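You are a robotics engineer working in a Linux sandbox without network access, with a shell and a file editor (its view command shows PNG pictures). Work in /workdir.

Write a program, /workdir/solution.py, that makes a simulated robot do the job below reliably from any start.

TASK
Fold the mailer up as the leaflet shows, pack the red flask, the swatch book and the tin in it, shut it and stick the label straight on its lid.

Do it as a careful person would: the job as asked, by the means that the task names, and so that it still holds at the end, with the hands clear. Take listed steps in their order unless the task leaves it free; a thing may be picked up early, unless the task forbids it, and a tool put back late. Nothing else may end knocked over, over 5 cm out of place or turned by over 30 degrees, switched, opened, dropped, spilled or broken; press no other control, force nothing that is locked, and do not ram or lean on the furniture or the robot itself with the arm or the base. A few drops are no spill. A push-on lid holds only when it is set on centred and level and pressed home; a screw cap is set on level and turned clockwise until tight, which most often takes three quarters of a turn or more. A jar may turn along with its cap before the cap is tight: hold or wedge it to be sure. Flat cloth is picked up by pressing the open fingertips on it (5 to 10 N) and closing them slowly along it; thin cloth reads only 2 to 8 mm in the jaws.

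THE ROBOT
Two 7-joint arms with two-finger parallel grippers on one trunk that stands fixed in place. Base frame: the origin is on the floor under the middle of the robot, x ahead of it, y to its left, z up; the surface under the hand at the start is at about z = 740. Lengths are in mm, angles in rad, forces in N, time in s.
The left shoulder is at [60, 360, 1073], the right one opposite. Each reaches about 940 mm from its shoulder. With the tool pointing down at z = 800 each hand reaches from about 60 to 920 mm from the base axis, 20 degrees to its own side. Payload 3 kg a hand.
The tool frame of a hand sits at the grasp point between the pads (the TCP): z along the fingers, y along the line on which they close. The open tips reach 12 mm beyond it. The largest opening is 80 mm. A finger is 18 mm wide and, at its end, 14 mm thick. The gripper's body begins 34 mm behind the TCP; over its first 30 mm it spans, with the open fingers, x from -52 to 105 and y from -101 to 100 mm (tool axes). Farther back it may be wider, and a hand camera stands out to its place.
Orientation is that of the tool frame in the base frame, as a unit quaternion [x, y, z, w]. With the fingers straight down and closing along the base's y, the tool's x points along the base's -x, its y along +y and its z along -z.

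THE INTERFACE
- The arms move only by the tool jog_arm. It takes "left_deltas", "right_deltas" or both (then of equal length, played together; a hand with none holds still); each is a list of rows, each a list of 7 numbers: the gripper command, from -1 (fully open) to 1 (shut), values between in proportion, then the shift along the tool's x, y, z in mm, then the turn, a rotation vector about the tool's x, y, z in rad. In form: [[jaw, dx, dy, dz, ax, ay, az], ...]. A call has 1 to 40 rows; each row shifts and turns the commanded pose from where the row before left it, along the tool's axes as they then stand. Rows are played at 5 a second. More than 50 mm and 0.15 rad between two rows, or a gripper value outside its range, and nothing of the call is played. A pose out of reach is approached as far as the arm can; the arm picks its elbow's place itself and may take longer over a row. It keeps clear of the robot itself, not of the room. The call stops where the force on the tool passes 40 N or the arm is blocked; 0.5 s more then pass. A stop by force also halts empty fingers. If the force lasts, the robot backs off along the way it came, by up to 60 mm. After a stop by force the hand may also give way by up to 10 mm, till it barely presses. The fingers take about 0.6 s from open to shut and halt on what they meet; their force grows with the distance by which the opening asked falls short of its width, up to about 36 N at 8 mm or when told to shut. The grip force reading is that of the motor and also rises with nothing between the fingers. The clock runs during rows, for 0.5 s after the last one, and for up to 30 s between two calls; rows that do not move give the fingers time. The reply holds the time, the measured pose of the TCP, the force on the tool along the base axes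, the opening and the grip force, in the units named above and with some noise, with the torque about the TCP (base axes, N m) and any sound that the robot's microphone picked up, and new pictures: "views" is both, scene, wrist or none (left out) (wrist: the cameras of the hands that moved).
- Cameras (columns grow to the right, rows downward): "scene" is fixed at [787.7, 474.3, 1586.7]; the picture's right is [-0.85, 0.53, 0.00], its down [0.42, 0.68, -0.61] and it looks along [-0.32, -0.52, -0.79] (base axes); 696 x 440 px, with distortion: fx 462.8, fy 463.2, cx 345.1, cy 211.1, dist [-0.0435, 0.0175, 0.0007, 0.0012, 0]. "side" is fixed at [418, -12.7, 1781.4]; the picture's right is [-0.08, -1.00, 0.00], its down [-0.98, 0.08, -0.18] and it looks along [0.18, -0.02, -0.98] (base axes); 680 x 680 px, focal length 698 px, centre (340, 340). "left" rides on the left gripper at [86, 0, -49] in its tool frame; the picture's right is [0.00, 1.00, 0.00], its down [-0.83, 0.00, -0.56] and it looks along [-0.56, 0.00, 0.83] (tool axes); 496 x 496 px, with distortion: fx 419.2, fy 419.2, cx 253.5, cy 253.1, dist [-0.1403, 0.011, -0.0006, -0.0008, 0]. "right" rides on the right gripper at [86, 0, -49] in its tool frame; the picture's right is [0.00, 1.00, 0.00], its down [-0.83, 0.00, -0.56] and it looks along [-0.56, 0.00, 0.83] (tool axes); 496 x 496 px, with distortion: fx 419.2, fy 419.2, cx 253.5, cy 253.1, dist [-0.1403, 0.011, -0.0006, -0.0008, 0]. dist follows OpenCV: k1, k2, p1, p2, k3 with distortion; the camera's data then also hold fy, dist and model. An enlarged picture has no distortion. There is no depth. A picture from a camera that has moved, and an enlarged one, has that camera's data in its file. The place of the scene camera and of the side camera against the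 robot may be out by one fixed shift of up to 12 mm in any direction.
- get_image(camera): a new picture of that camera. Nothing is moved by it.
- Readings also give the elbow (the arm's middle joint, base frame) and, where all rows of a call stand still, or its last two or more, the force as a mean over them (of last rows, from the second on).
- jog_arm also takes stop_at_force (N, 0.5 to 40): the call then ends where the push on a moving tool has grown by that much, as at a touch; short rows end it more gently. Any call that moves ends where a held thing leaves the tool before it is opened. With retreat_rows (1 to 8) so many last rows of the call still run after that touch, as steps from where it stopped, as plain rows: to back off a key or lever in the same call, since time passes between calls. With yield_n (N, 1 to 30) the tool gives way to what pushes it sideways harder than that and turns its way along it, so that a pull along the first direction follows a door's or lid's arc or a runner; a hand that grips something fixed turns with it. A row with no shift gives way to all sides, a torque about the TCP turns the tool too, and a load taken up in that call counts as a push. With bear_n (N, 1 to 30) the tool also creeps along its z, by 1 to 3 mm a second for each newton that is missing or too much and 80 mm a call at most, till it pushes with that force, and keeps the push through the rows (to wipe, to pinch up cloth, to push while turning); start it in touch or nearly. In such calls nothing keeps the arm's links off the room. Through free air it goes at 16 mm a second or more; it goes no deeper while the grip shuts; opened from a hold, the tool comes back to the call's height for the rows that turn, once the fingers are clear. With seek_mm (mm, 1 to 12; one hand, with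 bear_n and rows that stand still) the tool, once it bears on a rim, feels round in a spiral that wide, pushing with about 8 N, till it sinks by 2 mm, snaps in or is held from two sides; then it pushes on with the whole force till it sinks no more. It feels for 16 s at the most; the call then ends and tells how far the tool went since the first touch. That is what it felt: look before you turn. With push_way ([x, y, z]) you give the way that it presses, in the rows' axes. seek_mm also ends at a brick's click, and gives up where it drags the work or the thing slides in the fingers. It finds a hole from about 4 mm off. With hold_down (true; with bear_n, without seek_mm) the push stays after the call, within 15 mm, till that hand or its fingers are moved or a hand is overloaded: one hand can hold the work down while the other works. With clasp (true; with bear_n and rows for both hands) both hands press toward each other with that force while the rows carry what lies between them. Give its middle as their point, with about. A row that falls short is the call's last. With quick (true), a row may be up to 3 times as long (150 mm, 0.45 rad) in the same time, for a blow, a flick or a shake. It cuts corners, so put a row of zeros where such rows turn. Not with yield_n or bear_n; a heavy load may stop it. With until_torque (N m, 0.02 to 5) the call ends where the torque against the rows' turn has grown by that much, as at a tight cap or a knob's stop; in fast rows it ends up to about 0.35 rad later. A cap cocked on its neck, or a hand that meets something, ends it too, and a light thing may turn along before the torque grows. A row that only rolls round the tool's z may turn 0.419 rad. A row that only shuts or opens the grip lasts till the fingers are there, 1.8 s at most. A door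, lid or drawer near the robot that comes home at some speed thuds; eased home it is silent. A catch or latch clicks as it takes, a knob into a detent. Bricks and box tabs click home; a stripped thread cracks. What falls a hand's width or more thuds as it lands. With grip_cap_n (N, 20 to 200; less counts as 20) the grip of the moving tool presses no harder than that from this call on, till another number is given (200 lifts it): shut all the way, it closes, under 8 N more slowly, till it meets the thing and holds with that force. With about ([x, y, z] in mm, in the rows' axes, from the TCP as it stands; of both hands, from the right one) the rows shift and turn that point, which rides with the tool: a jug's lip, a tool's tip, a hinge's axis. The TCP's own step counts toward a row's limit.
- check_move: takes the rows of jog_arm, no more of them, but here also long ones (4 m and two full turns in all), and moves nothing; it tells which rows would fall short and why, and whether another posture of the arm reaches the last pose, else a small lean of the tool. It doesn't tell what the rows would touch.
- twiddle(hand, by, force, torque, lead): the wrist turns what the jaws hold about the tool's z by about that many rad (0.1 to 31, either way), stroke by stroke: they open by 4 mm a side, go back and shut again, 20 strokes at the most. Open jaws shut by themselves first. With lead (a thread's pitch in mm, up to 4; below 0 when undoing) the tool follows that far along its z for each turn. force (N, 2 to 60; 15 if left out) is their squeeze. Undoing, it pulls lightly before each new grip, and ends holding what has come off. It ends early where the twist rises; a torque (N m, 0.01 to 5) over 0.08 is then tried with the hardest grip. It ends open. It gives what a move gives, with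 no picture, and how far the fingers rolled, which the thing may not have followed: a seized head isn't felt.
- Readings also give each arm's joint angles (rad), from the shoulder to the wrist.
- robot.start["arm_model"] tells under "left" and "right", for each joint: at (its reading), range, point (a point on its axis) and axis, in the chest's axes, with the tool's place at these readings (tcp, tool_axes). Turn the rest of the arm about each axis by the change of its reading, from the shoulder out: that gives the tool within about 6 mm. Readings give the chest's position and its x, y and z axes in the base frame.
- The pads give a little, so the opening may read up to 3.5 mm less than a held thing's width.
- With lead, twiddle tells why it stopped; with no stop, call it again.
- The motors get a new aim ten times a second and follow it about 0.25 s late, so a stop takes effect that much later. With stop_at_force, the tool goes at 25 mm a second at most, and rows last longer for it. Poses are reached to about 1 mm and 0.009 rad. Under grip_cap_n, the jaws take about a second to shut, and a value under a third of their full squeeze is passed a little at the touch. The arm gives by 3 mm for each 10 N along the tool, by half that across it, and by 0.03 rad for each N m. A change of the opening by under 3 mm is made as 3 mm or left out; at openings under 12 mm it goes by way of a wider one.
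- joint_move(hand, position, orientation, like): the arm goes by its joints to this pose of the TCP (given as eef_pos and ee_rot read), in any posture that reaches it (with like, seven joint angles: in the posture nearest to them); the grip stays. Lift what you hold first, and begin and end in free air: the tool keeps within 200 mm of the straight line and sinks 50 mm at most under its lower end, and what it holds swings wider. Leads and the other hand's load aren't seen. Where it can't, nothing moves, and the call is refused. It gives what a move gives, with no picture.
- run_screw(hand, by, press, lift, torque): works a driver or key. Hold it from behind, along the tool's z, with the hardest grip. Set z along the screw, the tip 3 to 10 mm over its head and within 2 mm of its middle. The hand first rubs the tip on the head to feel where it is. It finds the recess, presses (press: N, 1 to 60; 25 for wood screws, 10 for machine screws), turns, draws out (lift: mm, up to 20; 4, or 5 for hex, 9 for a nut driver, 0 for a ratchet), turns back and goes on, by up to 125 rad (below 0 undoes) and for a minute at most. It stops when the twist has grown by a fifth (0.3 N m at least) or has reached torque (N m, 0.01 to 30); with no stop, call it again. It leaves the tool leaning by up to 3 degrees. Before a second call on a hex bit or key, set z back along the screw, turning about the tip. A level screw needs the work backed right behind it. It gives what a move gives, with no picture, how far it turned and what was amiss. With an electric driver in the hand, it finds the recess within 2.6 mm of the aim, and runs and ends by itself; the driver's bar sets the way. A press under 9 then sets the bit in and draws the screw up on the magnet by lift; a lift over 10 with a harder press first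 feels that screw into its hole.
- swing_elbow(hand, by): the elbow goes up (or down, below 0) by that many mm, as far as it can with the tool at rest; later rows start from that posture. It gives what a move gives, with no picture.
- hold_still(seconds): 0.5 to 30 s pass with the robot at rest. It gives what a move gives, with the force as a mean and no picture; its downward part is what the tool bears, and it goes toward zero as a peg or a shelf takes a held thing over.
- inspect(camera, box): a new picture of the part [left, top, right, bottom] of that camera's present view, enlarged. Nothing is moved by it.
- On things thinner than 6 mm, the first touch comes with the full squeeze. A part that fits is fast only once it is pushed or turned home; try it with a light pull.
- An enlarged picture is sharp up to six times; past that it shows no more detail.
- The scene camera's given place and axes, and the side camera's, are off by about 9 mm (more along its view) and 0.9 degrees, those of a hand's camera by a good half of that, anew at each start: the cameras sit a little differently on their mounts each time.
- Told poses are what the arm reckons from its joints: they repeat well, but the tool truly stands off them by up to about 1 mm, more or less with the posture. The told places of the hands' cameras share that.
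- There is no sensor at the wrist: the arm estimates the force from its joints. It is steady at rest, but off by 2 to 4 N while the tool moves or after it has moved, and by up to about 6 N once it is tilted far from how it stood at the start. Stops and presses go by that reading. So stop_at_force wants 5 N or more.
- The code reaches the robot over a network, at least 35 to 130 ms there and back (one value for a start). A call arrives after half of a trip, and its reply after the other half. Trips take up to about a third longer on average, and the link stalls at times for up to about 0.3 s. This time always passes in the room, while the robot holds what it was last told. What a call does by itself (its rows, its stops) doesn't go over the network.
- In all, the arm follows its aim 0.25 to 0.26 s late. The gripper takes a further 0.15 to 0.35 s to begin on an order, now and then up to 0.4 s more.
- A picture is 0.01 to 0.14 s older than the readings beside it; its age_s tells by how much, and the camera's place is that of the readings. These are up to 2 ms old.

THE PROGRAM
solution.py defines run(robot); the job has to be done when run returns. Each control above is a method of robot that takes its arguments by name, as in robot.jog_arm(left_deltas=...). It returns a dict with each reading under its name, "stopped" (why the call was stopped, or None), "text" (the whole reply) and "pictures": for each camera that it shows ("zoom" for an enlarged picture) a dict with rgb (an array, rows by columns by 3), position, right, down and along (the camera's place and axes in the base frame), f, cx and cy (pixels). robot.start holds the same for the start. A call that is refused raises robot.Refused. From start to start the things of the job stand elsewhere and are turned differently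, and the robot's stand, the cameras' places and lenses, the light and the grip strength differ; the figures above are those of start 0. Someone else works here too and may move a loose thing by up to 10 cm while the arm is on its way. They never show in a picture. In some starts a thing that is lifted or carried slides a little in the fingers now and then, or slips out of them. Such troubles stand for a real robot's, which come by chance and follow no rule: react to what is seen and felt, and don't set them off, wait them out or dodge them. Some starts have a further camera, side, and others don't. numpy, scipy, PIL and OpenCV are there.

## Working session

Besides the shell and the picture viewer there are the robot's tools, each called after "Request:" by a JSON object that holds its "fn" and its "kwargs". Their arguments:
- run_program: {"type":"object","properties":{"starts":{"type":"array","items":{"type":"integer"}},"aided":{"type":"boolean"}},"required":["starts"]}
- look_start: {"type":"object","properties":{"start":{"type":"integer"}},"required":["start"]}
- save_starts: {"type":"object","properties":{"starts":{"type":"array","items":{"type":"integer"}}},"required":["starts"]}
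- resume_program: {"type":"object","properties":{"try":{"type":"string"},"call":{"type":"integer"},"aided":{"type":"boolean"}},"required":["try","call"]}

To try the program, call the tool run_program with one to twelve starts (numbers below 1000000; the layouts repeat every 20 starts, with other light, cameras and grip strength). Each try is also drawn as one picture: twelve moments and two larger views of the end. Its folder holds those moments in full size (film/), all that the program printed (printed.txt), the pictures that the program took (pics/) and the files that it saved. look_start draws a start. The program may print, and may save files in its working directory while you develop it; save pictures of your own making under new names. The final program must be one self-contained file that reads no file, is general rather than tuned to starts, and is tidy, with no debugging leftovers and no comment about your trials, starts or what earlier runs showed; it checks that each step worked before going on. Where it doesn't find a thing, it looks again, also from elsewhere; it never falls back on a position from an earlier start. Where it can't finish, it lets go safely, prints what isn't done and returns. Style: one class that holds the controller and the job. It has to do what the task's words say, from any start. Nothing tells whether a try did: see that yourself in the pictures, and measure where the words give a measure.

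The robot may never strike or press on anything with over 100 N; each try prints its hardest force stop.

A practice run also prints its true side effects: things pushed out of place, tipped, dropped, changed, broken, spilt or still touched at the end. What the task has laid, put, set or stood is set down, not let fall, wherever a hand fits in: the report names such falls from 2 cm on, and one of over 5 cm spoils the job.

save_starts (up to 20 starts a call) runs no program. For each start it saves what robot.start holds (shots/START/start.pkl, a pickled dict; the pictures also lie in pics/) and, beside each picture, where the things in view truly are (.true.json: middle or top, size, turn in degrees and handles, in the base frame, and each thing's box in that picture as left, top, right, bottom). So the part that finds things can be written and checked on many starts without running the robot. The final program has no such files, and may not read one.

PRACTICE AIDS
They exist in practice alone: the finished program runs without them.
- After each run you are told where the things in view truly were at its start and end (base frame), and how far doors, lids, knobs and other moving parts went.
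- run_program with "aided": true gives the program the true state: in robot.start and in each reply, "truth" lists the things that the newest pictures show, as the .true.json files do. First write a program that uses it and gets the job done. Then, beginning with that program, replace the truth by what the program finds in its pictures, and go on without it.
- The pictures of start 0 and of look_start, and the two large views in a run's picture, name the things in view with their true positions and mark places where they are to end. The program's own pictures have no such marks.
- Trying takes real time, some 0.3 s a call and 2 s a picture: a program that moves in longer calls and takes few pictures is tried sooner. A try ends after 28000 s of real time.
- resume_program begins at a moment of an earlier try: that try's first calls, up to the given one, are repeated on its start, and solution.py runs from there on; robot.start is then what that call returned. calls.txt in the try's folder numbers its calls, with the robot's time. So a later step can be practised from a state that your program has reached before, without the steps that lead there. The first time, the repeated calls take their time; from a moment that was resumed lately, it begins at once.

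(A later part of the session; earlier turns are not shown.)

```bash
cd /workdir; mkdir -p dev tmp; cat > dev/summ.py <<'E'
import json,glob,pickle
import numpy as np
for s in range(20):
    d=pickle.load(open(f'shots/{s}/start.pkl','rb'))
    T={}
    for f in glob.glob(f'shots/{s}/pics/*.true.json'):
        for t in json.load(open(f))['things']: T[t['name']]=t
    print('---',s,list(d['pictures']),d['left_eef_pos'],d['right_eef_pos'],d['chest position'],d['pictures']['scene']['position'],d['pictures']['scene']['rgb'].shape,d['pictures']['left']['rgb'].shape,d['pictures']['left']['f'])
    for n,t in T.items():
        if 'size' in t: print('   ',n,t.get('centre',t.get('top')),t['size'],t['yaw'],t.get('tilt'))
E
python3 dev/summ.py
```

```text
--- 0 ['scene', 'right', 'left', 'side'] [468.5, 212.1, 1043.6] [528.6, -240.5, 1044.7] [-0.3, 0.1, 1072.8] [ 787.7  474.3 1586.7] (440, 696, 3) (496, 496, 3) 419.2
    mailer [556.0, -63.0, 742.0] [186.0, 113.0, 3.0] -123.0 0
    red flask [471.0, 275.0, 749.0] [44.0, 92.0, 18.0] 169.0 0
    mailer inside [560.0, -66.0, 743.0] [142.0, 86.0] -123.0 None
    swatch book [657.0, 255.0, 748.0] [32.0, 88.0, 16.0] 120.0 0
    tin [552.0, 272.0, 749.0] [48.0, 48.0, 18.0] 171.0 0
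    label [671.0, -326.0, 815.0] [56.0, 76.0, 0.0] -122.0 0
    label feeder [709.0, -350.0, 777.0] [120.0, 118.0, 75.0] -122.0 0
--- 1 ['scene', 'right', 'left', 'side'] [564.4, 330.5, 1024.1] [602.7, -132.0, 1081.2] [0.0, -0.2, 1073.0] [ 154.1 -668.  1364.9] (440, 696, 3) (496, 496, 3) 419.2
    mailer [401.0, -75.0, 742.0] [186.0, 113.0, 3.0] -49.0 0
    red flask [381.0, 247.0, 749.0] [44.0, 92.0, 18.0] -84.0 0
    mailer inside [404.0, -73.0, 743.0] [142.0, 86.0] -49.0 None
    swatch book [419.0, 427.0, 748.0] [32.0, 88.0, 16.0] -93.0 0
    tin [575.0, 234.0, 749.0] [48.0, 48.0, 18.0] 34.0 0
    label [436.0, -345.0, 815.0] [56.0, 76.0, 0.0] -89.0 0
    mailer leaflet [797.0, 32.0, 873.0] [420.0, 193.0, 265.0] -94.0 0
--- 2 ['scene', 'right', 'left', 'side'] [647.3, 203.7, 1055.2] [538.3, -217.7, 1004.8] [-0.0, -0.1, 1072.9] [ 285.6 -633.3 1587.9] (440, 696, 3) (496, 496, 3) 419.2
    mailer [415.0, -63.0, 742.0] [186.0, 113.0, 3.0] -100.0 0
    red flask [492.0, 134.0, 752.0] [44.0, 92.0, 18.0] 63.0 0
    mailer inside [419.0, -63.0, 743.0] [142.0, 86.0] -100.0 None
    swatch book [478.0, 263.0, 748.0] [32.0, 88.0, 16.0] -120.0 0
    tin [306.0, 137.0, 749.0] [48.0, 48.0, 18.0] 10.0 0
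    label [554.0, -430.0, 815.0] [56.0, 76.0, 0.0] -94.0 0
    label feeder [599.0, -433.0, 777.0] [120.0, 118.0, 75.0] -94.0 0
    mailer leaflet [791.0, -18.0, 873.0] [420.0, 193.0, 265.0] -94.0 0
--- 3 ['scene', 'right', 'left', 'side'] [500.4, 303.1, 1001.3] [626.3, -217.1, 978.4] [-0.1, -0.0, 1073.0] [ 134.5 -699.5 1355. ] (440, 696, 3) (496, 496, 3) 419.2
    mailer [446.0, -42.0, 742.0] [186.0, 113.0, 3.0] -106.0 0
    red flask [393.0, 159.0, 749.0] [44.0, 92.0, 18.0] 132.0 0
    mailer inside [450.0, -43.0, 743.0] [142.0, 86.0] -106.0 None
    swatch book [437.0, 349.0, 748.0] [32.0, 88.0, 16.0] 164.0 0
    tin [550.0, 257.0, 749.0] [48.0, 48.0, 18.0] -60.0 0
    label [455.0, -382.0, 815.0] [56.0, 76.0, 0.0] -53.0 0
    mailer leaflet [829.0, -165.0, 873.0] [420.0, 193.0, 265.0] -97.0 0
    label feeder [491.0, -355.0, 777.0] [120.0, 118.0, 75.0] -53.0 0
--- 4 ['scene', 'right', 'left', 'side'] [646.8, 151.2, 1030.9] [516.1, -394.0, 1069.1] [-0.0, 0.1, 1073.0] [  93.  -750.6 1396.6] (440, 696, 3) (496, 496, 3) 419.2
    mailer [432.0, -154.0, 742.0] [186.0, 113.0, 3.0] -79.0 0
    red flask [437.0, 214.0, 749.0] [44.0, 92.0, 18.0] -77.0 0
    mailer inside [436.0, -153.0, 743.0] [142.0, 86.0] -79.0 None
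    swatch book [513.0, 75.0, 748.0] [32.0, 88.0, 16.0] 156.0 0
    tin [394.0, 128.0, 749.0] [48.0, 48.0, 18.0] 77.0 0
    label [509.0, -448.0, 815.0] [56.0, 76.0, 0.0] -61.0 0
    label feeder [548.0, -426.0, 777.0] [120.0, 118.0, 75.0] -61.0 0
    mailer leaflet [838.0, -93.0, 873.0] [420.0, 193.0, 265.0] -91.0 0
--- 5 ['scene', 'right', 'left', 'side'] [566.7, 409.0, 1029.5] [679.2, -129.5, 998.7] [0.0, -0.1, 1072.8] [ 122.9 1000.3 2202.9] (440, 696, 3) (496, 496, 3) 419.2
    mailer [343.0, -25.0, 742.0] [186.0, 113.0, 3.0] -86.0 0
    red flask [476.0, 262.0, 749.0] [44.0, 92.0, 18.0] -54.0 0
    mailer inside [347.0, -25.0, 743.0] [142.0, 86.0] -86.0 None
    swatch book [535.0, 368.0, 748.0] [32.0, 88.0, 16.0] 62.0 0
    tin [277.0, 300.0, 749.0] [48.0, 48.0, 18.0] -40.0 0
    label [510.0, -332.0, 815.0] [56.0, 76.0, 0.0] -77.0 0
    mailer leaflet [756.0, -2.0, 873.0] [420.0, 193.0, 265.0] -96.0 0
    label feeder [554.0, -321.0, 777.0] [120.0, 118.0, 75.0] -77.0 0
    long divider [530.0, 700.0, 768.0] [179.0, 3.0, 44.0] -90.0 0
--- 6 ['scene', 'right', 'left', 'side'] [546.5, 290.8, 1040.0] [479.9, -70.6, 997.8] [-0.1, -0.1, 1073.1] [ 193.   734.1 1406.5] (440, 696, 3) (496, 496, 3) 419.2
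    mailer [372.0, -3.0, 741.0] [186.0, 113.0, 3.0] -82.0 0
    red flask [372.0, 249.0, 749.0] [44.0, 92.0, 18.0] 68.0 0
    mailer inside [376.0, -3.0, 743.0] [142.0, 86.0] -82.0 None
    swatch book [538.0, 309.0, 748.0] [32.0, 88.0, 16.0] 114.0 0
    tin [430.0, 347.0, 749.0] [48.0, 48.0, 18.0] 151.0 0
    label [320.0, -363.0, 815.0] [56.0, 76.0, 0.0] -101.0 0
--- 7 ['scene', 'right', 'left', 'side'] [452.1, 246.1, 996.3] [578.8, -103.9, 1027.4] [0.1, 0.0, 1073.0] [ 264.7 -610.6 1476.6] (440, 696, 3) (496, 496, 3) 419.2
    mailer [386.0, 8.0, 742.0] [186.0, 113.0, 3.0] 150.0 0
    red flask [307.0, 224.0, 749.0] [44.0, 92.0, 18.0] -104.0 0
    mailer inside [384.0, 5.0, 743.0] [142.0, 86.0] 150.0 None
    swatch book [574.0, 287.0, 748.0] [32.0, 88.0, 16.0] -22.0 0
    tin [411.0, 366.0, 749.0] [48.0, 48.0, 18.0] -27.0 0
    label [461.0, -338.0, 815.0] [56.0, 76.0, 0.0] -77.0 0
    mailer leaflet [808.0, 24.0, 873.0] [420.0, 193.0, 265.0] -88.0 0
    label feeder [505.0, -328.0, 777.0] [120.0, 118.0, 75.0] -77.0 0
--- 8 ['scene', 'right', 'left', 'side'] [511.4, 250.4, 991.3] [523.4, -225.6, 1002.8] [-0.1, -0.0, 1072.8] [   51.6 -1028.5  1640.9] (440, 696, 3) (496, 496, 3) 419.2
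    mailer [395.0, -37.0, 742.0] [186.0, 113.0, 3.0] -104.0 0
    red flask [326.0, 192.0, 749.0] [44.0, 92.0, 18.0] -82.0 0
    mailer inside [399.0, -38.0, 743.0] [142.0, 86.0] -104.0 None
    swatch book [539.0, 206.0, 748.0] [32.0, 88.0, 16.0] -167.0 0
    tin [553.0, 74.0, 749.0] [48.0, 48.0, 18.0] -110.0 0
    label [421.0, -436.0, 815.0] [56.0, 76.0, 0.0] -97.0 0
--- 9 ['scene', 'right', 'left', 'side'] [406.2, 328.5, 1037.3] [406.4, -58.6, 1078.9] [0.1, -0.0, 1073.1] [ 135.1 -663.3 1444.8] (440, 696, 3) (496, 496, 3) 419.2
    mailer [481.0, 54.0, 741.0] [186.0, 113.0, 3.0] -94.0 0
    red flask [348.0, 179.0, 749.0] [44.0, 92.0, 18.0] 140.0 0
    mailer inside [485.0, 53.0, 743.0] [142.0, 86.0] -94.0 None
    swatch book [406.0, 342.0, 748.0] [32.0, 88.0, 16.0] 98.0 0
    tin [611.0, 352.0, 749.0] [48.0, 48.0, 18.0] -1.0 0
    label [544.0, -384.0, 815.0] [56.0, 76.0, 0.0] -53.0 0
--- 10 ['scene', 'right', 'left', 'side'] [498.7, 214.0, 1044.9] [489.9, -154.2, 1040.1] [-0.0, 0.0, 1073.1] [ 493.5  627.7 1405.8] (440, 696, 3) (496, 496, 3) 419.2
    mailer [583.0, 22.0, 742.0] [186.0, 113.0, 3.0] -179.0 0
    red flask [461.0, 173.0, 749.0] [44.0, 92.0, 18.0] 166.0 0
    mailer inside [583.0, 18.0, 743.0] [142.0, 86.0] -179.0 None
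    swatch book [682.0, 219.0, 748.0] [32.0, 88.0, 16.0] 158.0 0
    tin [599.0, 242.0, 749.0] [48.0, 48.0, 18.0] -56.0 0
    label [673.0, -353.0, 815.0] [56.0, 76.0, 0.0] -72.0 0
--- 11 ['scene', 'right', 'left', 'side'] [536.4, 290.3, 996.8] [651.0, -195.1, 984.2] [0.1, -0.1, 1073.0] [ 257.  -735.2 1379. ] (440, 696, 3) (496, 496, 3) 419.2
    mailer [490.0, -27.0, 741.0] [186.0, 113.0, 3.0] -103.0 0
    red flask [548.0, 296.0, 749.0] [44.0, 92.0, 18.0] 57.0 0
    mailer inside [494.0, -28.0, 743.0] [142.0, 86.0] -103.0 None
    swatch book [666.0, 191.0, 748.0] [32.0, 88.0, 16.0] -134.0 0
    tin [761.0, 270.0, 749.0] [48.0, 48.0, 18.0] 21.0 0
    label [506.0, -383.0, 815.0] [56.0, 76.0, 0.0] -75.0 0
    label feeder [550.0, -371.0, 777.0] [120.0, 118.0, 75.0] -75.0 0
--- 12 ['scene', 'right', 'left', 'side'] [381.8, 396.9, 1006.8] [484.5, 18.8, 1085.2] [-0.1, -0.2, 1073.2] [ 352.5 -814.3 1835.3] (440, 696, 3) (496, 496, 3) 419.2
    mailer [435.0, 68.0, 742.0] [186.0, 113.0, 3.0] 55.0 0
    red flask [389.0, 490.0, 749.0] [44.0, 92.0, 18.0] -97.0 0
    mailer inside [432.0, 71.0, 743.0] [142.0, 86.0] 55.0 None
    swatch book [501.0, 354.0, 748.0] [32.0, 88.0, 16.0] -103.0 0
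    tin [329.0, 327.0, 749.0] [48.0, 48.0, 18.0] -108.0 0
    label [301.0, -288.0, 815.0] [56.0, 76.0, 0.0] -55.0 0
--- 13 ['scene', 'right', 'left', 'side'] [406.4, 316.3, 1028.1] [479.4, -71.2, 979.0] [0.0, 0.0, 1073.1] [ 910.7 -690.8 1914.1] (440, 696, 3) (496, 496, 3) 419.2
    mailer [552.0, 94.0, 742.0] [186.0, 113.0, 3.0] -100.0 0
    red flask [508.0, 267.0, 752.0] [44.0, 92.0, 18.0] 2.0 0
    mailer inside [556.0, 94.0, 743.0] [142.0, 86.0] -100.0 None
    swatch book [584.0, 389.0, 748.0] [32.0, 88.0, 16.0] 172.0 0
    tin [742.0, 284.0, 749.0] [48.0, 48.0, 18.0] 12.0 0
    label [555.0, -352.0, 815.0] [56.0, 76.0, 0.0] -113.0 0
--- 14 ['scene', 'right', 'left', 'side'] [533.1, 266.7, 976.7] [549.2, -207.2, 1018.2] [0.0, 0.1, 1073.0] [ 162.2 -652.6 1468.3] (440, 696, 3) (496, 496, 3) 419.2
    mailer [398.0, -25.0, 741.0] [186.0, 113.0, 3.0] -121.0 0
    red flask [250.0, 207.0, 749.0] [44.0, 92.0, 18.0] -6.0 0
    mailer inside [402.0, -27.0, 743.0] [142.0, 86.0] -121.0 None
    swatch book [314.0, 291.0, 748.0] [32.0, 88.0, 16.0] 84.0 0
    tin [362.0, 210.0, 749.0] [48.0, 48.0, 18.0] 61.0 0
    label [424.0, -334.0, 815.0] [56.0, 76.0, 0.0] -115.0 0
    label feeder [464.0, -353.0, 777.0] [120.0, 118.0, 75.0] -115.0 0
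--- 15 ['scene', 'right', 'left', 'side'] [521.4, 334.8, 1038.4] [668.7, -182.3, 1029.9] [0.0, -0.1, 1073.1] [  97.  -621.  1384.5] (440, 696, 3) (496, 496, 3) 419.2
    mailer [340.0, -38.0, 741.0] [186.0, 113.0, 3.0] -90.0 0
    red flask [578.0, 169.0, 749.0] [44.0, 92.0, 18.0] -79.0 0
    mailer inside [344.0, -38.0, 743.0] [142.0, 86.0] -90.0 None
    swatch book [379.0, 303.0, 748.0] [32.0, 88.0, 16.0] 18.0 0
    tin [633.0, 291.0, 749.0] [48.0, 48.0, 18.0] 9.0 0
    label [498.0, -296.0, 815.0] [56.0, 76.0, 0.0] -93.0 0
    mailer leaflet [800.0, -96.0, 873.0] [420.0, 193.0, 265.0] -91.0 0
    label feeder [543.0, -298.0, 777.0] [120.0, 118.0, 75.0] -93.0 0
--- 16 ['scene', 'right', 'left', 'side'] [511.1, 336.9, 1035.9] [605.5, -34.6, 1047.7] [-0.1, -0.1, 1073.0] [  96.2 -869.9 1550. ] (440, 696, 3) (496, 496, 3) 419.2
    mailer [364.0, -5.0, 741.0] [186.0, 113.0, 3.0] -105.0 0
    red flask [509.0, 312.0, 749.0] [44.0, 92.0, 18.0] -167.0 0
    mailer inside [368.0, -6.0, 743.0] [142.0, 86.0] -105.0 None
    swatch book [512.0, 443.0, 748.0] [32.0, 88.0, 16.0] 175.0 0
    tin [400.0, 291.0, 749.0] [48.0, 48.0, 18.0] 143.0 0
    label [537.0, -234.0, 815.0] [56.0, 76.0, 0.0] -121.0 0
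    mailer leaflet [805.0, 114.0, 873.0] [420.0, 193.0, 265.0] -85.0 0
    label feeder [575.0, -257.0, 777.0] [120.0, 118.0, 75.0] -121.0 0
--- 17 ['scene', 'right', 'left', 'side'] [456.4, 268.9, 1040.7] [514.1, -146.4, 1018.0] [0.1, 0.0, 1073.0] [ 347.5  744.5 1417.6] (440, 696, 3) (496, 496, 3) 419.2
    mailer [417.0, -7.0, 741.0] [186.0, 113.0, 3.0] -108.0 0
    red flask [538.0, 257.0, 749.0] [44.0, 92.0, 18.0] -94.0 0
    mailer inside [421.0, -8.0, 743.0] [142.0, 86.0] -108.0 None
    swatch book [334.0, 380.0, 748.0] [32.0, 88.0, 16.0] -27.0 0
    tin [549.0, 364.0, 749.0] [48.0, 48.0, 18.0] -99.0 0
    label [553.0, -294.0, 815.0] [56.0, 76.0, 0.0] -108.0 0
    label feeder [596.0, -308.0, 777.0] [120.0, 118.0, 75.0] -108.0 0
--- 18 ['scene', 'right', 'left', 'side'] [532.0, 341.0, 993.4] [672.6, -190.5, 1016.5] [-0.0, 0.1, 1073.1] [   1.9 -992.2 1537.5] (440, 696, 3) (496, 496, 3) 419.2
    mailer [542.0, 18.0, 742.0] [186.0, 113.0, 3.0] -149.0 0
    red flask [513.0, 276.0, 749.0] [44.0, 92.0, 18.0] 25.0 0
    mailer inside [544.0, 15.0, 743.0] [142.0, 86.0] -149.0 None
    swatch book [590.0, 340.0, 748.0] [32.0, 88.0, 16.0] 2.0 0
    tin [415.0, 385.0, 749.0] [48.0, 48.0, 18.0] -53.0 0
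    label [451.0, -357.0, 815.0] [56.0, 76.0, 0.0] -65.0 0
    label feeder [491.0, -338.0, 777.0] [120.0, 118.0, 75.0] -65.0 0
    mailer leaflet [882.0, 18.0, 873.0] [420.0, 193.0, 265.0] -90.0 0
--- 19 ['scene', 'right', 'left', 'side'] [461.9, 276.0, 1077.4] [597.6, -143.7, 977.0] [0.1, 0.1, 1073.0] [ 194.1 -654.4 1373.2] (440, 696, 3) (496, 496, 3) 419.2
    mailer [490.0, -49.0, 741.0] [186.0, 113.0, 3.0] -105.0 0
    red flask [392.0, 253.0, 749.0] [44.0, 92.0, 18.0] 32.0 0
    mailer inside [494.0, -50.0, 743.0] [142.0, 86.0] -105.0 None
    swatch book [707.0, 218.0, 748.0] [32.0, 88.0, 16.0] 13.0 0
    tin [562.0, 371.0, 749.0] [48.0, 48.0, 18.0] 67.0 0
    label [512.0, -343.0, 815.0] [56.0, 76.0, 0.0] -105.0 0
    label feeder [555.0, -355.0, 777.0] [120.0, 118.0, 75.0] -105.0 0
```

```bash
cd /workdir; python3 -c "
import cv2,numpy as np
for k in range(4):
    ims=[cv2.imread(f'shots/{s}/pics/000_scene.png') for s in range(k*6,min(20,k*6+6))]
    ims=[cv2.resize(i,(696,440)) for i in ims]
    while len(ims)<6: ims.append(ims[0]*0)
    cv2.imwrite(f'tmp/sc{k}.png',np.vstack([np.hstack(ims[i:i+2]) for i in (0,2,4)]))
"
```

```text
(no output)
```

View /workdir/tmp/sc0.png

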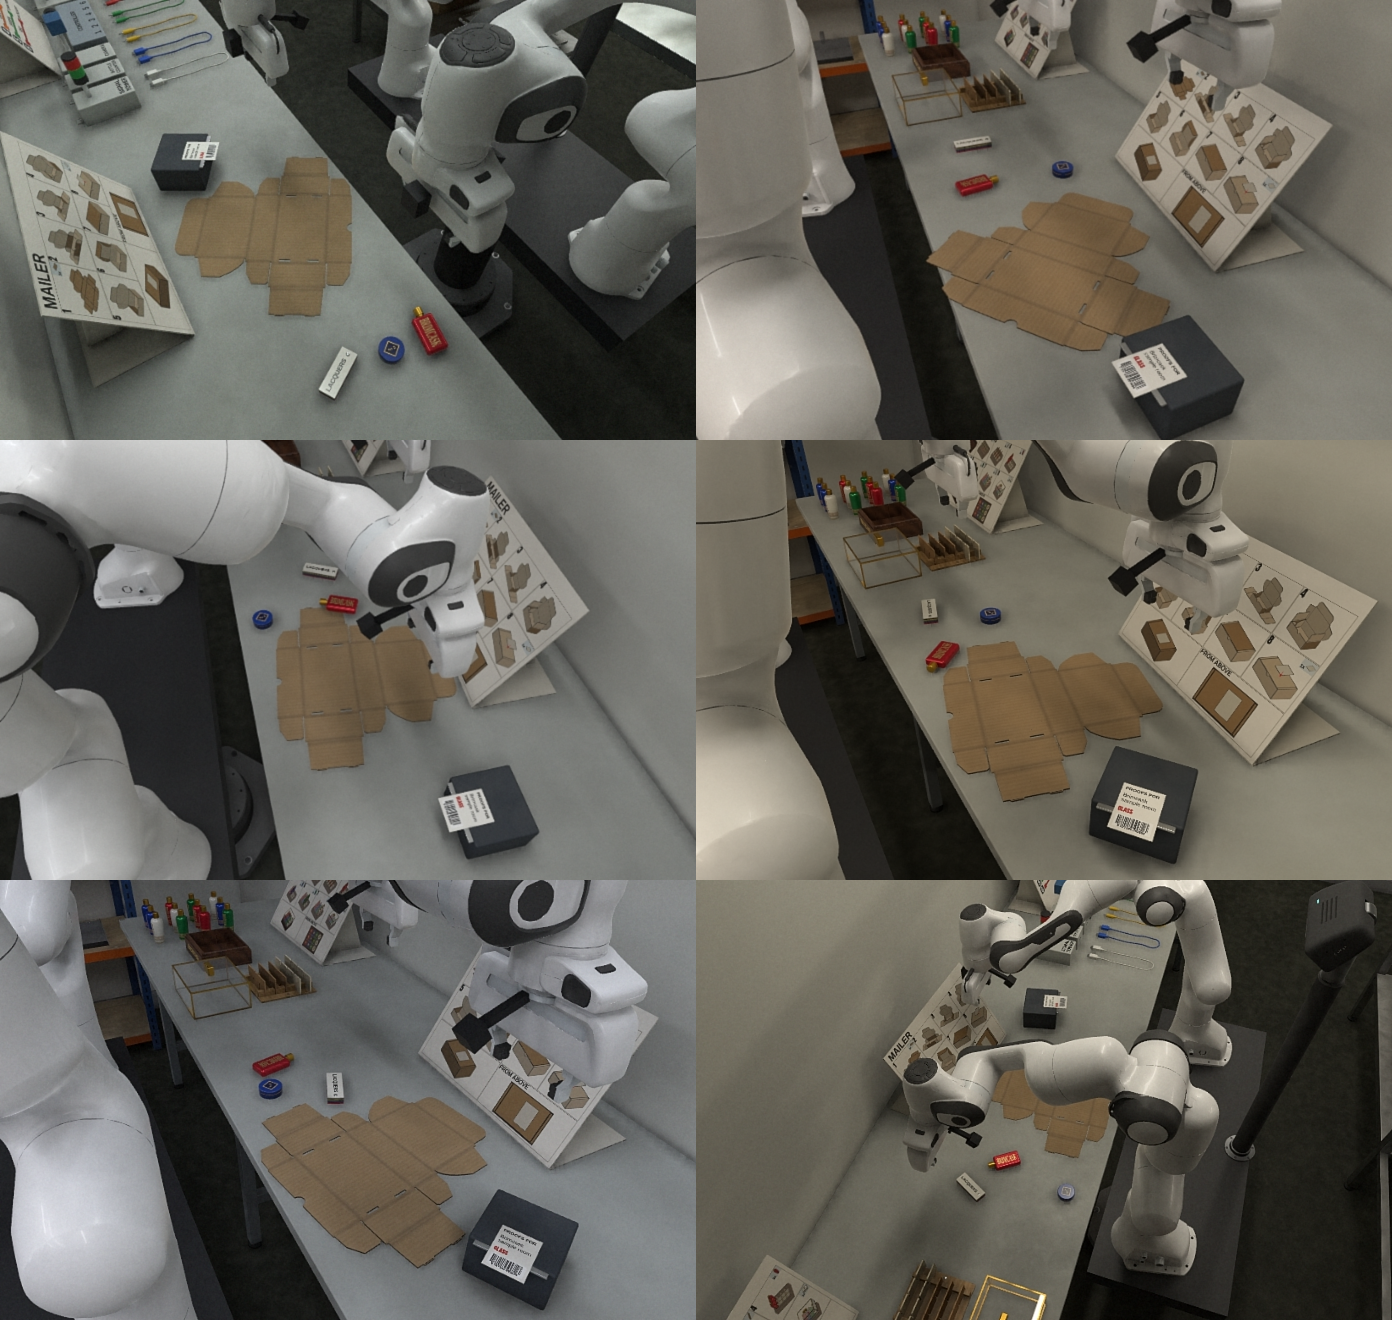

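```bash
cd /workdir; python3 -c "
import cv2,numpy as np
for k in range(2):
    ims=[cv2.imread(f'shots/{s}/pics/000_side.png') for s in range(k*10,k*10+10)]
    ims=[cv2.resize(i,(400,400),interpolation=cv2.INTER_AREA) for i in ims]
    for j,i in enumerate(ims): cv2.putText(i,str(k*10+j),(5,25),0,0.8,(0,255,255),2)
    while len(ims)<12: ims.append(ims[0]*0)
    cv2.imwrite(f'tmp/sd{k}.png',np.vstack([np.hstack(ims[i:i+4]) for i in (0,4,8)]))
"
```

```text
(no output)
```

View /workdir/tmp/sd0.png

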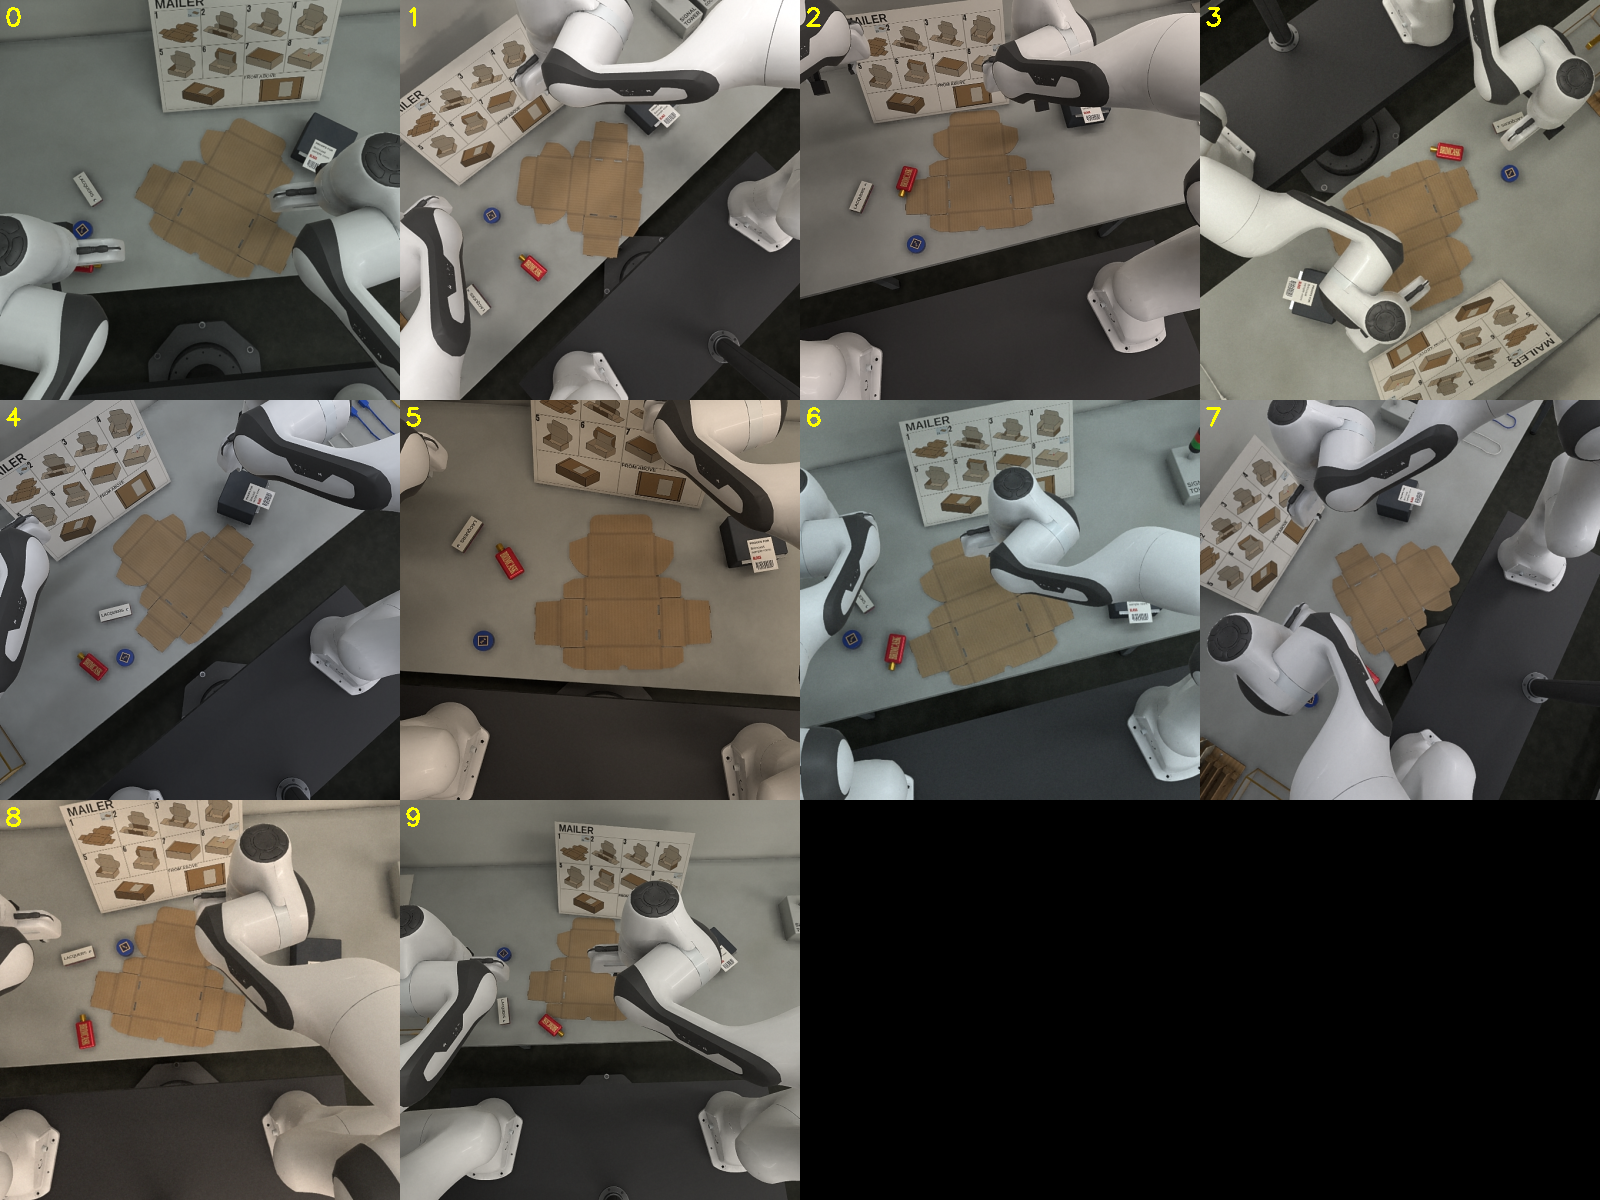

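View /workdir/tmp/sd1.png

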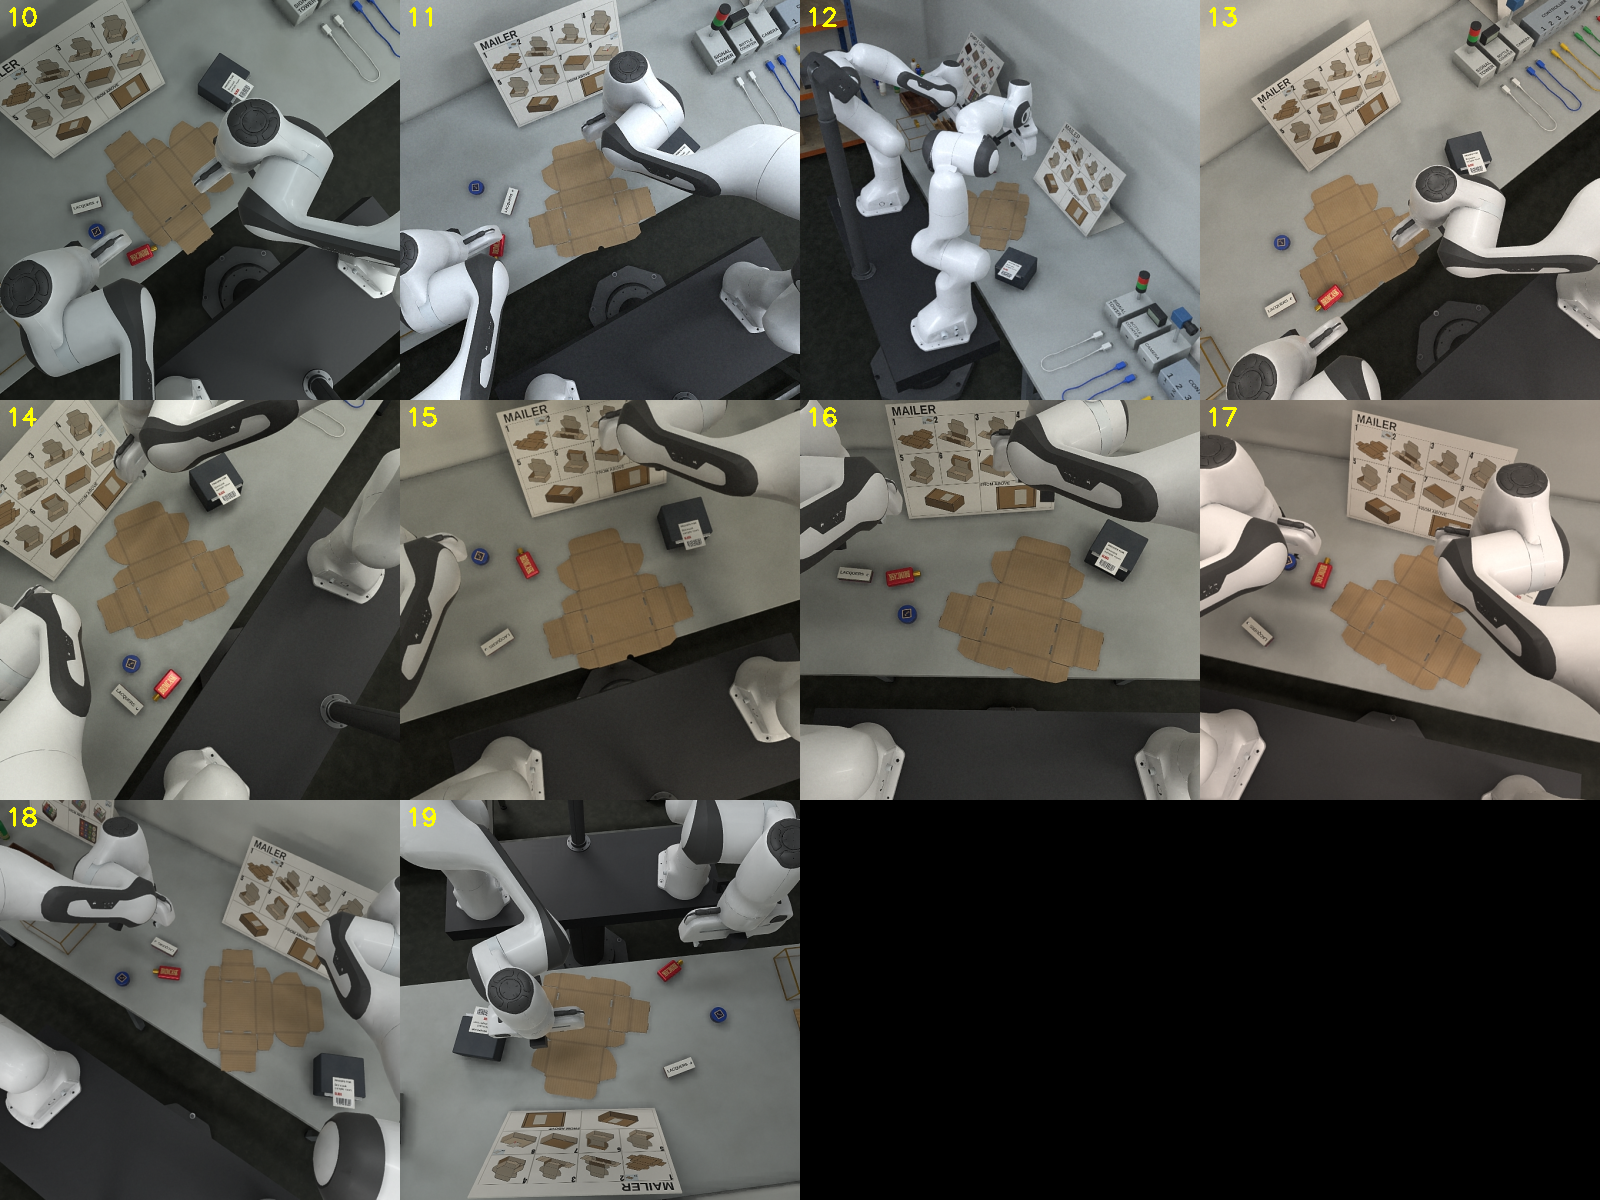

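```bash
cd /workdir; cat > solution.py <<'E'
import numpy as np, cv2, pickle, os
def run(robot):
    print(os.getcwd())
    print([m for m in dir(robot) if not m.startswith('_')])
    def z(cam,box,name):
        r=robot.inspect(camera=cam,box=box)
        p=r['pictures']['zoom']
        print(name,{k:(v.shape if k=='rgb' else v) for k,v in p.items()}, [k for k in r], r['text'])
    z('side',[225,0,380,110],'a')
    z('side',[370,0,525,130],'b')
    z('side',[225,80,380,180],'c')
    z('side',[370,80,525,200],'d')
    z('side',[220,180,540,480],'e')
    z('side',[530,180,680,320],'f')
    z('left',[0,330,166,496],'g')
    print(robot.start['truth'])
E
```

```text
(no output)
```

Request:
{"fn": "run_program", "kwargs": {"starts": [5], "aided": true}}

```text
start 5: the program ran to its end; ended at 1 s after 7 calls; force stops 0; side effects: none; picture: runs/002_start5/film.png
truly, at the start (base frame, mm): mailer middle [343.0, -25.0, 742.0], turned -86.0 degrees; red flask middle [476.0, 262.0, 749.0], turned -54.0 degrees; mailer inside top [347.0, -25.0, 743.0], turned -86.0 degrees; swatch book middle [535.0, 368.0, 748.0], turned 62.0 degrees; tin middle [277.0, 300.0, 749.0], turned -40.0 degrees; label middle [510.0, -332.0, 815.0], turned -77.0 degrees; mailer leaflet middle [756.0, -2.0, 873.0], turned -96.0 degrees; mailer tuck flap middle [587.0, -7.0, 741.0], turned to -0.0 degrees (shut 90.0, open 0.0); mailer right lid wing middle [517.0, -115.0, 742.0], turned to 0.0 degrees (shut 90.0, open 0.0); label feeder middle [554.0, -321.0, 777.0], turned -77.0 degrees; mailer lid middle [509.0, -13.0, 742.0], turned to 0.0 degrees (shut 90.0, open 0.0); mailer right back ear middle [433.0, -133.0, 742.0], turned to -0.0 degrees (shut 90.0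, open 0.0); mailer back wall middle [427.0, -19.0, 742.0], turned to -0.1 degrees (shut 90.0, open 0.0); mailer left lid wing middle [503.0, 89.0, 742.0], turned to 0.0 degrees (shut 90.0, open 0.0); long divider middle [560.0, 700.0, 768.0], turned -90.0 degrees; long divider middle [530.0, 700.0, 768.0], turned -90.0 degrees
truly, at the end (base frame, mm): mailer middle [343.0, -25.0, 742.0], turned -86.0 degrees; red flask middle [476.0, 262.0, 749.0], turned -54.0 degrees; mailer inside top [347.0, -25.0, 743.0], turned -86.0 degrees; swatch book middle [535.0, 368.0, 748.0], turned 62.0 degrees; tin middle [277.0, 300.0, 749.0], turned -40.0 degrees; label middle [510.0, -332.0, 815.0], turned -77.0 degrees; mailer leaflet middle [756.0, -2.0, 873.0], turned -96.0 degrees; mailer tuck flap middle [587.0, -7.0, 741.0], turned to -0.0 degrees (shut 90.0, open 0.0); mailer right lid wing middle [517.0, -115.0, 742.0], turned to 0.0 degrees (shut 90.0, open 0.0); label feeder middle [554.0, -321.0, 777.0], turned -77.0 degrees; mailer lid middle [509.0, -13.0, 742.0], turned to 0.0 degrees (shut 90.0, open 0.0); mailer right back ear middle [433.0, -133.0, 742.0], turned to -0.0 degrees (shut 90.0, open 0.0); mailer back wall middle [427.0, -19.0, 742.0], turned to -0.1 degrees (shut 90.0, open 0.0); mailer left lid wing middle [503.0, 89.0, 742.0], turned to 0.0 degrees (shut 90.0, open 0.0); long divider middle [560.0, 700.0, 768.0], turned -90.0 degrees; long divider middle [530.0, 700.0, 768.0], turned -90.0 degrees
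truly, parts that move: mailer tuck flap turns from 90 (shut) to 0 (open) degrees: -0 at the start, -0 to -0 on the way, -0 at the end; mailer right lid wing turns from 90 (shut) to 0 (open) degrees: 0 at the start, 0 to 0 on the way, 0 at the end; mailer lid turns from 90 (shut) to 0 (open) degrees: 0 at the start, 0 to 0 on the way, 0 at the end; mailer right back ear turns from 90 (shut) to 0 (open) degrees: -0 at the start, -0 to -0 on the way, -0 at the end; mailer back wall turns from 90 (shut) to 0 (open) degrees: -0.1 at the start, -0.1 to -0.1 on the way, -0.1 at the end; mailer left lid wing turns from 90 (shut) to 0 (open) degrees: 0 at the start, 0 to 0 on the way, 0 at the end
], 'yaw': -86.0, 'tilt': 0, 'foot_top_z': [740.0, 743.0]}, {'name': 'red flask', 'centre': [476.0, 262.0, 749.0], 'size': [44.0, 92.0, 18.0], 'yaw': -54.0, 'tilt': 0, 'foot_top_z': [740.0, 758.0]}, {'name': 'mailer inside', 'top': [347.0, -25.0, 743.0], 'size': [142.0, 86.0], 'yaw': -86.0}, {'name': 'swatch book', 'centre': [535.0, 368.0, 748.0], 'size': [32.0, 88.0, 16.0], 'yaw': 62.0, 'tilt': 0, 'foot_top_z': [740.0, 756.0]}, {'name': 'tin', 'centre': [277.0, 300.0, 749.0], 'size': [48.0, 48.0, 18.0], 'yaw': -40.0, 'tilt': 0, 'foot_top_z': [740.0, 758.0]}, {'name': 'label', 'centre': [510.0, -332.0, 815.0], 'size': [56.0, 76.0, 0.0], 'yaw': -77.0, 'tilt': 0, 'foot_top_z': [815.0, 816.0]}, {'name': 'mailer leaflet', 'centre': [756.0, -2.0, 873.0], 'size': [420.0, 193.0, 265.0], 'yaw': -96.0, 'tilt': 0, 'foot_top_z': [740.0, 1005.0]}, {'name': 'mailer tuck flap', 'centre': [587.0, -7.0, 741.0], 'handles': [[603.0, -6.0, 741.0]], 'moves': 'turns', 'axis': [0.07, -1.0, 0.0], 'pivot': [563.0, -9.0, 741.0], 'now': -0.0, 'shut_open': [90.0, 0.0]}, {'name': 'mailer right lid wing', 'centre':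 [517.0, -115.0, 742.0], 'handles': [[531.0, -132.0, 741.0]], 'moves': 'turns', 'axis': [-1.0, -0.07, 0.0], 'pivot': [513.0, -95.0, 742.0], 'now': 0.0, 'shut_open': [90.0, 0.0]}, {'name': 'label feeder', 'centre': [554.0, -321.0, 777.0], 'size': [120.0, 118.0, 75.0], 'yaw': -77.0, 'tilt': 0, 'foot_top_z': [740.0, 815.0]}, {'name': 'mailer lid', 'centre': [509.0, -13.0, 742.0], 'moves': 'turns', 'axis': [0.07, -1.0, 0.0], 'pivot': [454.0, -17.0, 742.0], 'now': 0.0, 'shut_open': [90.0, 0.0]}, {'name': 'mailer right back ear', 'centre': [433.0, -133.0, 742.0], 'handles': [[431.0, -153.0, 742.0]], 'moves': 'turns', 'axis': [-1.0, -0.07, 0.0], 'pivot': [434.0, -109.0, 742.0], 'now': -0.0, 'shut_open': [90.0, 0.0]}, {'name': 'mailer back wall', 'centre': [427.0, -19.0, 742.0], 'moves': 'turns', 'axis': [0.07, -1.0, 0.0], 'pivot': [399.0, -21.0, 742.0], 'now': -0.1, 'shut_open': [90.0, 0.0]}, {'name': 'mailer left lid wing', 'centre': [503.0, 89.0, 742.0], 'handles': [[513.0, 108.0, 741.0]], 'moves': 'turns', 'axis': [1.0, 0.07, 0.0], 'pivot': [501.0, 69.0, 742.0], 'now': 0.0, 'shut_open': [90.0, 0.0]}, {'name': 'long divider', 'centre': [560.0, 700.0, 768.0], 'size': [179.0, 3.0, 44.0], 'yaw': -90.0, 'tilt': 0, 'foot_top_z': [746.0, 790.0]}, {'name': 'long divider', 'centre': [530.0, 700.0, 768.0], 'size': [179.0, 3.0, 44.0], 'yaw': -90.0, 'tilt': 0, 'foot_top_z': [746.0, 790.0]}]
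```

```bash
cd /workdir; ls -R runs/002_start5 | head -50; head -c 1800 runs/002_start5/printed.txt; cat runs/002_start5/calls.txt
```

```text
runs/002_start5:
calls.txt
film
film.png
pics
printed.txt
solution.py

runs/002_start5/film:
00_0s.png
01_0s.png
02_0s.png
03_0s.png
04_0s.png
05_0s.png
06_1s.png
07_1s.png
08_1s.png
09_1s.png
10_1s.png
11_1s.png

runs/002_start5/pics:
000_left.json
000_left.png
000_right.json
000_right.png
000_scene.json
000_scene.png
000_side.json
000_side.png
001_zoom.json
001_zoom.png
002_zoom.json
002_zoom.png
003_zoom.json
003_zoom.png
004_zoom.json
004_zoom.png
005_zoom.json
005_zoom.png
006_zoom.json
006_zoom.png
007_zoom.json
007_zoom.png
/workdir/runs/002_start5
['Refused', 'start']
a {'position': array([ 225.2,   17.3, 1790.7]), 'right': array([ 0.0575, -0.9983,  0.    ]), 'down': array([-0.984 , -0.0566, -0.1692]), 'along': array([ 0.1689,  0.0097, -0.9856]), 'f': 3244.4, 'cx': 504.5, 'cy': 1491.6, 'age_s': 0.081, 'rgb': (680, 680, 3)} ['stopped', 'text', '4.39 times; it has an f, cx and cy of its own', 'truth', 'pictures'] 4.39 times; it has an f, cx and cy of its own
b {'position': array([ 225.2,   17.3, 1790.7]), 'right': array([ 0.0575, -0.9983,  0.    ]), 'down': array([-0.984 , -0.0566, -0.1692]), 'along': array([ 0.1689,  0.0097, -0.9856]), 'f': 3244.4, 'cx': -131.6, 'cy': 1491.6, 'age_s': 0.068, 'rgb': (680, 680, 3)} ['stopped', 'text', '4.39 times; it has an f, cx and cy of its own', 'truth', 'pictures'] 4.39 times; it has an f, cx and cy of its own
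c {'position': array([ 225.2,   17.3, 1790.7]), 'right': array([ 0.0575, -0.9983,  0.    ]), 'down': array([-0.984 , -0.0566, -0.1692]), 'along': array([ 0.1689,  0.0097, -0.9856]), 'f': 3244.4, 'cx': 504.5, 'cy': 1261.3, 'age_s': 0.056, 'rgb': (680, 680, 3)} ['stopped', 'text', '4.39 times; it has an f, cx and cy of its own', 'truth', 'pictures'] 4.39 times; it has an f, cx and cy of its own
d {'position': array([ 225.2,   17.3, 1790.7]), 'right': array([ 0.0575, -0.9983,  0.    ]), 'down': array([-0.984 , -0.0566, -0.1692]), 'along': array([ 0.1689,  0.0097, -0.9856]), 'f': 3244.4, 'cx': -131.6, 'cy': 1217.4, 'age_s': 0.099, 'rgb': (680, 680, 3)} ['stopped', 'text', '4.39 times; it has an f, cx and cy of its own', 'truth', 'pictures'] 4.39 times; it has an f, cx and cy of its own
e {'position': array([ 225.2,   17.3, 1790.7]), 'right': array([ 0.0575, -0.9983,  0.    ]), 'down': array([-0.984 , -0.0566, -0.1692]), 'along': array([ 0.1689,  0.0091 0.1 s inspect
2 0.2 s inspect
3 0.3 s inspect
4 0.5 s inspect
5 0.6 s inspect
6 0.7 s inspect
7 0.8 s inspect
```

```bash
cd /workdir; cat > solution.py <<'E'
import numpy as np, cv2, pickle, os
def run(robot):
    def z(cam,box,name):
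        r=robot.inspect(camera=cam,box=box)
    for y in (5,70):
        for x in (255,335,410,480):
            z('side',[x,y-5,x+90,y+70],'a')
    z('side',[270,115,410,195],'c')
    z('side',[410,110,550,190],'d')
E
```

```text
(no output)
```

Request:
{"fn": "run_program", "kwargs": {"starts": [0]}}

```text
start 0: the program ran to its end; ended at 1 s after 10 calls; force stops 0; side effects: none; picture: runs/003_start0/film.png
truly, at the start (base frame, mm): mailer middle [556.0, -63.0, 742.0], turned -123.0 degrees; red flask middle [471.0, 275.0, 749.0], turned 169.0 degrees; mailer inside top [560.0, -66.0, 743.0], turned -123.0 degrees; swatch book middle [657.0, 255.0, 748.0], turned 120.0 degrees; tin middle [552.0, 272.0, 749.0], turned 171.0 degrees; label middle [671.0, -326.0, 815.0], turned -122.0 degrees; mailer right back ear middle [564.0, -205.0, 742.0], turned to -0.0 degrees (shut 90.0, open 0.0); mailer right wall top middle [474.0, -191.0, 742.0], turned to -0.0 degrees (shut 90.0, open 0.0); mailer right inner wall middle [458.0, -217.0, 742.0], turned to 0.0 degrees (shut 90.0, open 0.0); mailer right outer wall middle [491.0, -165.0, 742.0], turned to 0.0 degrees (shut 90.0, open 0.0); mailer right lid wing middle [642.0, -240.0, 742.0], turned to 0.0 degrees (shut 90.0, open 0.0); mailer left front ear middle [549.0, 78.0, 742.0], turned to -0.0 degrees (shut 90.0, open 0.0); label feeder middle [709.0, -350.0, 777.0], turned -122.0 degrees; mailer right front ear middle [425.0, -115.0, 742.0], turned to -0.0 degrees (shut 90.0, open 0.0); mailer back wall middle [627.0, -109.0, 742.0], turned to -0.1 degrees (shut 90.0, open 0.0); mailer lid middle [696.0, -153.0, 742.0], turned to 0.0 degrees (shut 90.0, open 0.0)
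truly, at the end (base frame, mm): mailer middle [556.0, -63.0, 742.0], turned -123.0 degrees; red flask middle [471.0, 275.0, 749.0], turned 169.0 degrees; mailer inside top [560.0, -66.0, 743.0], turned -123.0 degrees; swatch book middle [657.0, 255.0, 748.0], turned 120.0 degrees; tin middle [552.0, 272.0, 749.0], turned 171.0 degrees; label middle [671.0, -326.0, 815.0], turned -122.0 degrees; mailer right back ear middle [564.0, -205.0, 742.0], turned to -0.0 degrees (shut 90.0, open 0.0); mailer right wall top middle [474.0, -191.0, 742.0], turned to -0.0 degrees (shut 90.0, open 0.0); mailer right inner wall middle [458.0, -217.0, 742.0], turned to 0.0 degrees (shut 90.0, open 0.0); mailer right outer wall middle [491.0, -165.0, 742.0], turned to 0.0 degrees (shut 90.0, open 0.0); mailer right lid wing middle [642.0, -240.0, 742.0], turned to 0.0 degrees (shut 90.0, open 0.0); mailer left front ear middle [549.0, 78.0, 742.0], turned to -0.0 degrees (shut 90.0, open 0.0); label feeder middle [709.0, -350.0, 777.0], turned -122.0 degrees; mailer right front ear middle [425.0, -115.0, 742.0], turned to -0.0 degrees (shut 90.0, open 0.0); mailer back wall middle [627.0, -109.0, 742.0], turned to -0.1 degrees (shut 90.0, open 0.0); mailer lid middle [696.0, -153.0, 742.0], turned to 0.0 degrees (shut 90.0, open 0.0)
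truly, parts that move: mailer right back ear turns from 90 (shut) to 0 (open) degrees: -0 at the start, -0 to -0 on the way, -0 at the end; mailer right wall top turns from 90 (shut) to 0 (open) degrees: -0 at the start, -0 to -0 on the way, -0 at the end; mailer right inner wall turns from 90 (shut) to 0 (open) degrees: 0 at the start, 0 to 0 on the way, 0 at the end; mailer right outer wall turns from 90 (shut) to 0 (open) degrees: 0 at the start, 0 to 0 on the way, 0 at the end; mailer right lid wing turns from 90 (shut) to 0 (open) degrees: 0 at the start, 0 to 0 on the way, 0 at the end; mailer left front ear turns from 90 (shut) to 0 (open) degrees: -0 at the start, -0 to -0 on the way, -0 at the end; mailer right front ear turns from 90 (shut) to 0 (open) degrees: -0 at the start, -0 to -0 on the way, -0 at the end; mailer back wall turns from 90 (shut) to 0 (open) degrees: -0.1 at the start, -0.1 to -0.1 on the way, -0.1 at the end
```

```bash
cd /workdir; python3 -c "
import cv2,numpy as np,glob
fs=sorted(glob.glob('runs/003*/pics/*zoom.png'))
ims=[cv2.resize(cv2.imread(f),(480,480),interpolation=cv2.INTER_AREA) for f in fs]
while len(ims)<12: ims.append(ims[0]*0)
im=np.vstack([np.hstack(ims[i:i+4]) for i in (0,4,8)])
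cv2.imwrite('tmp/a.png',np.clip(im*1.5,0,255).astype('uint8'))
"
```

```text
(no output)
```

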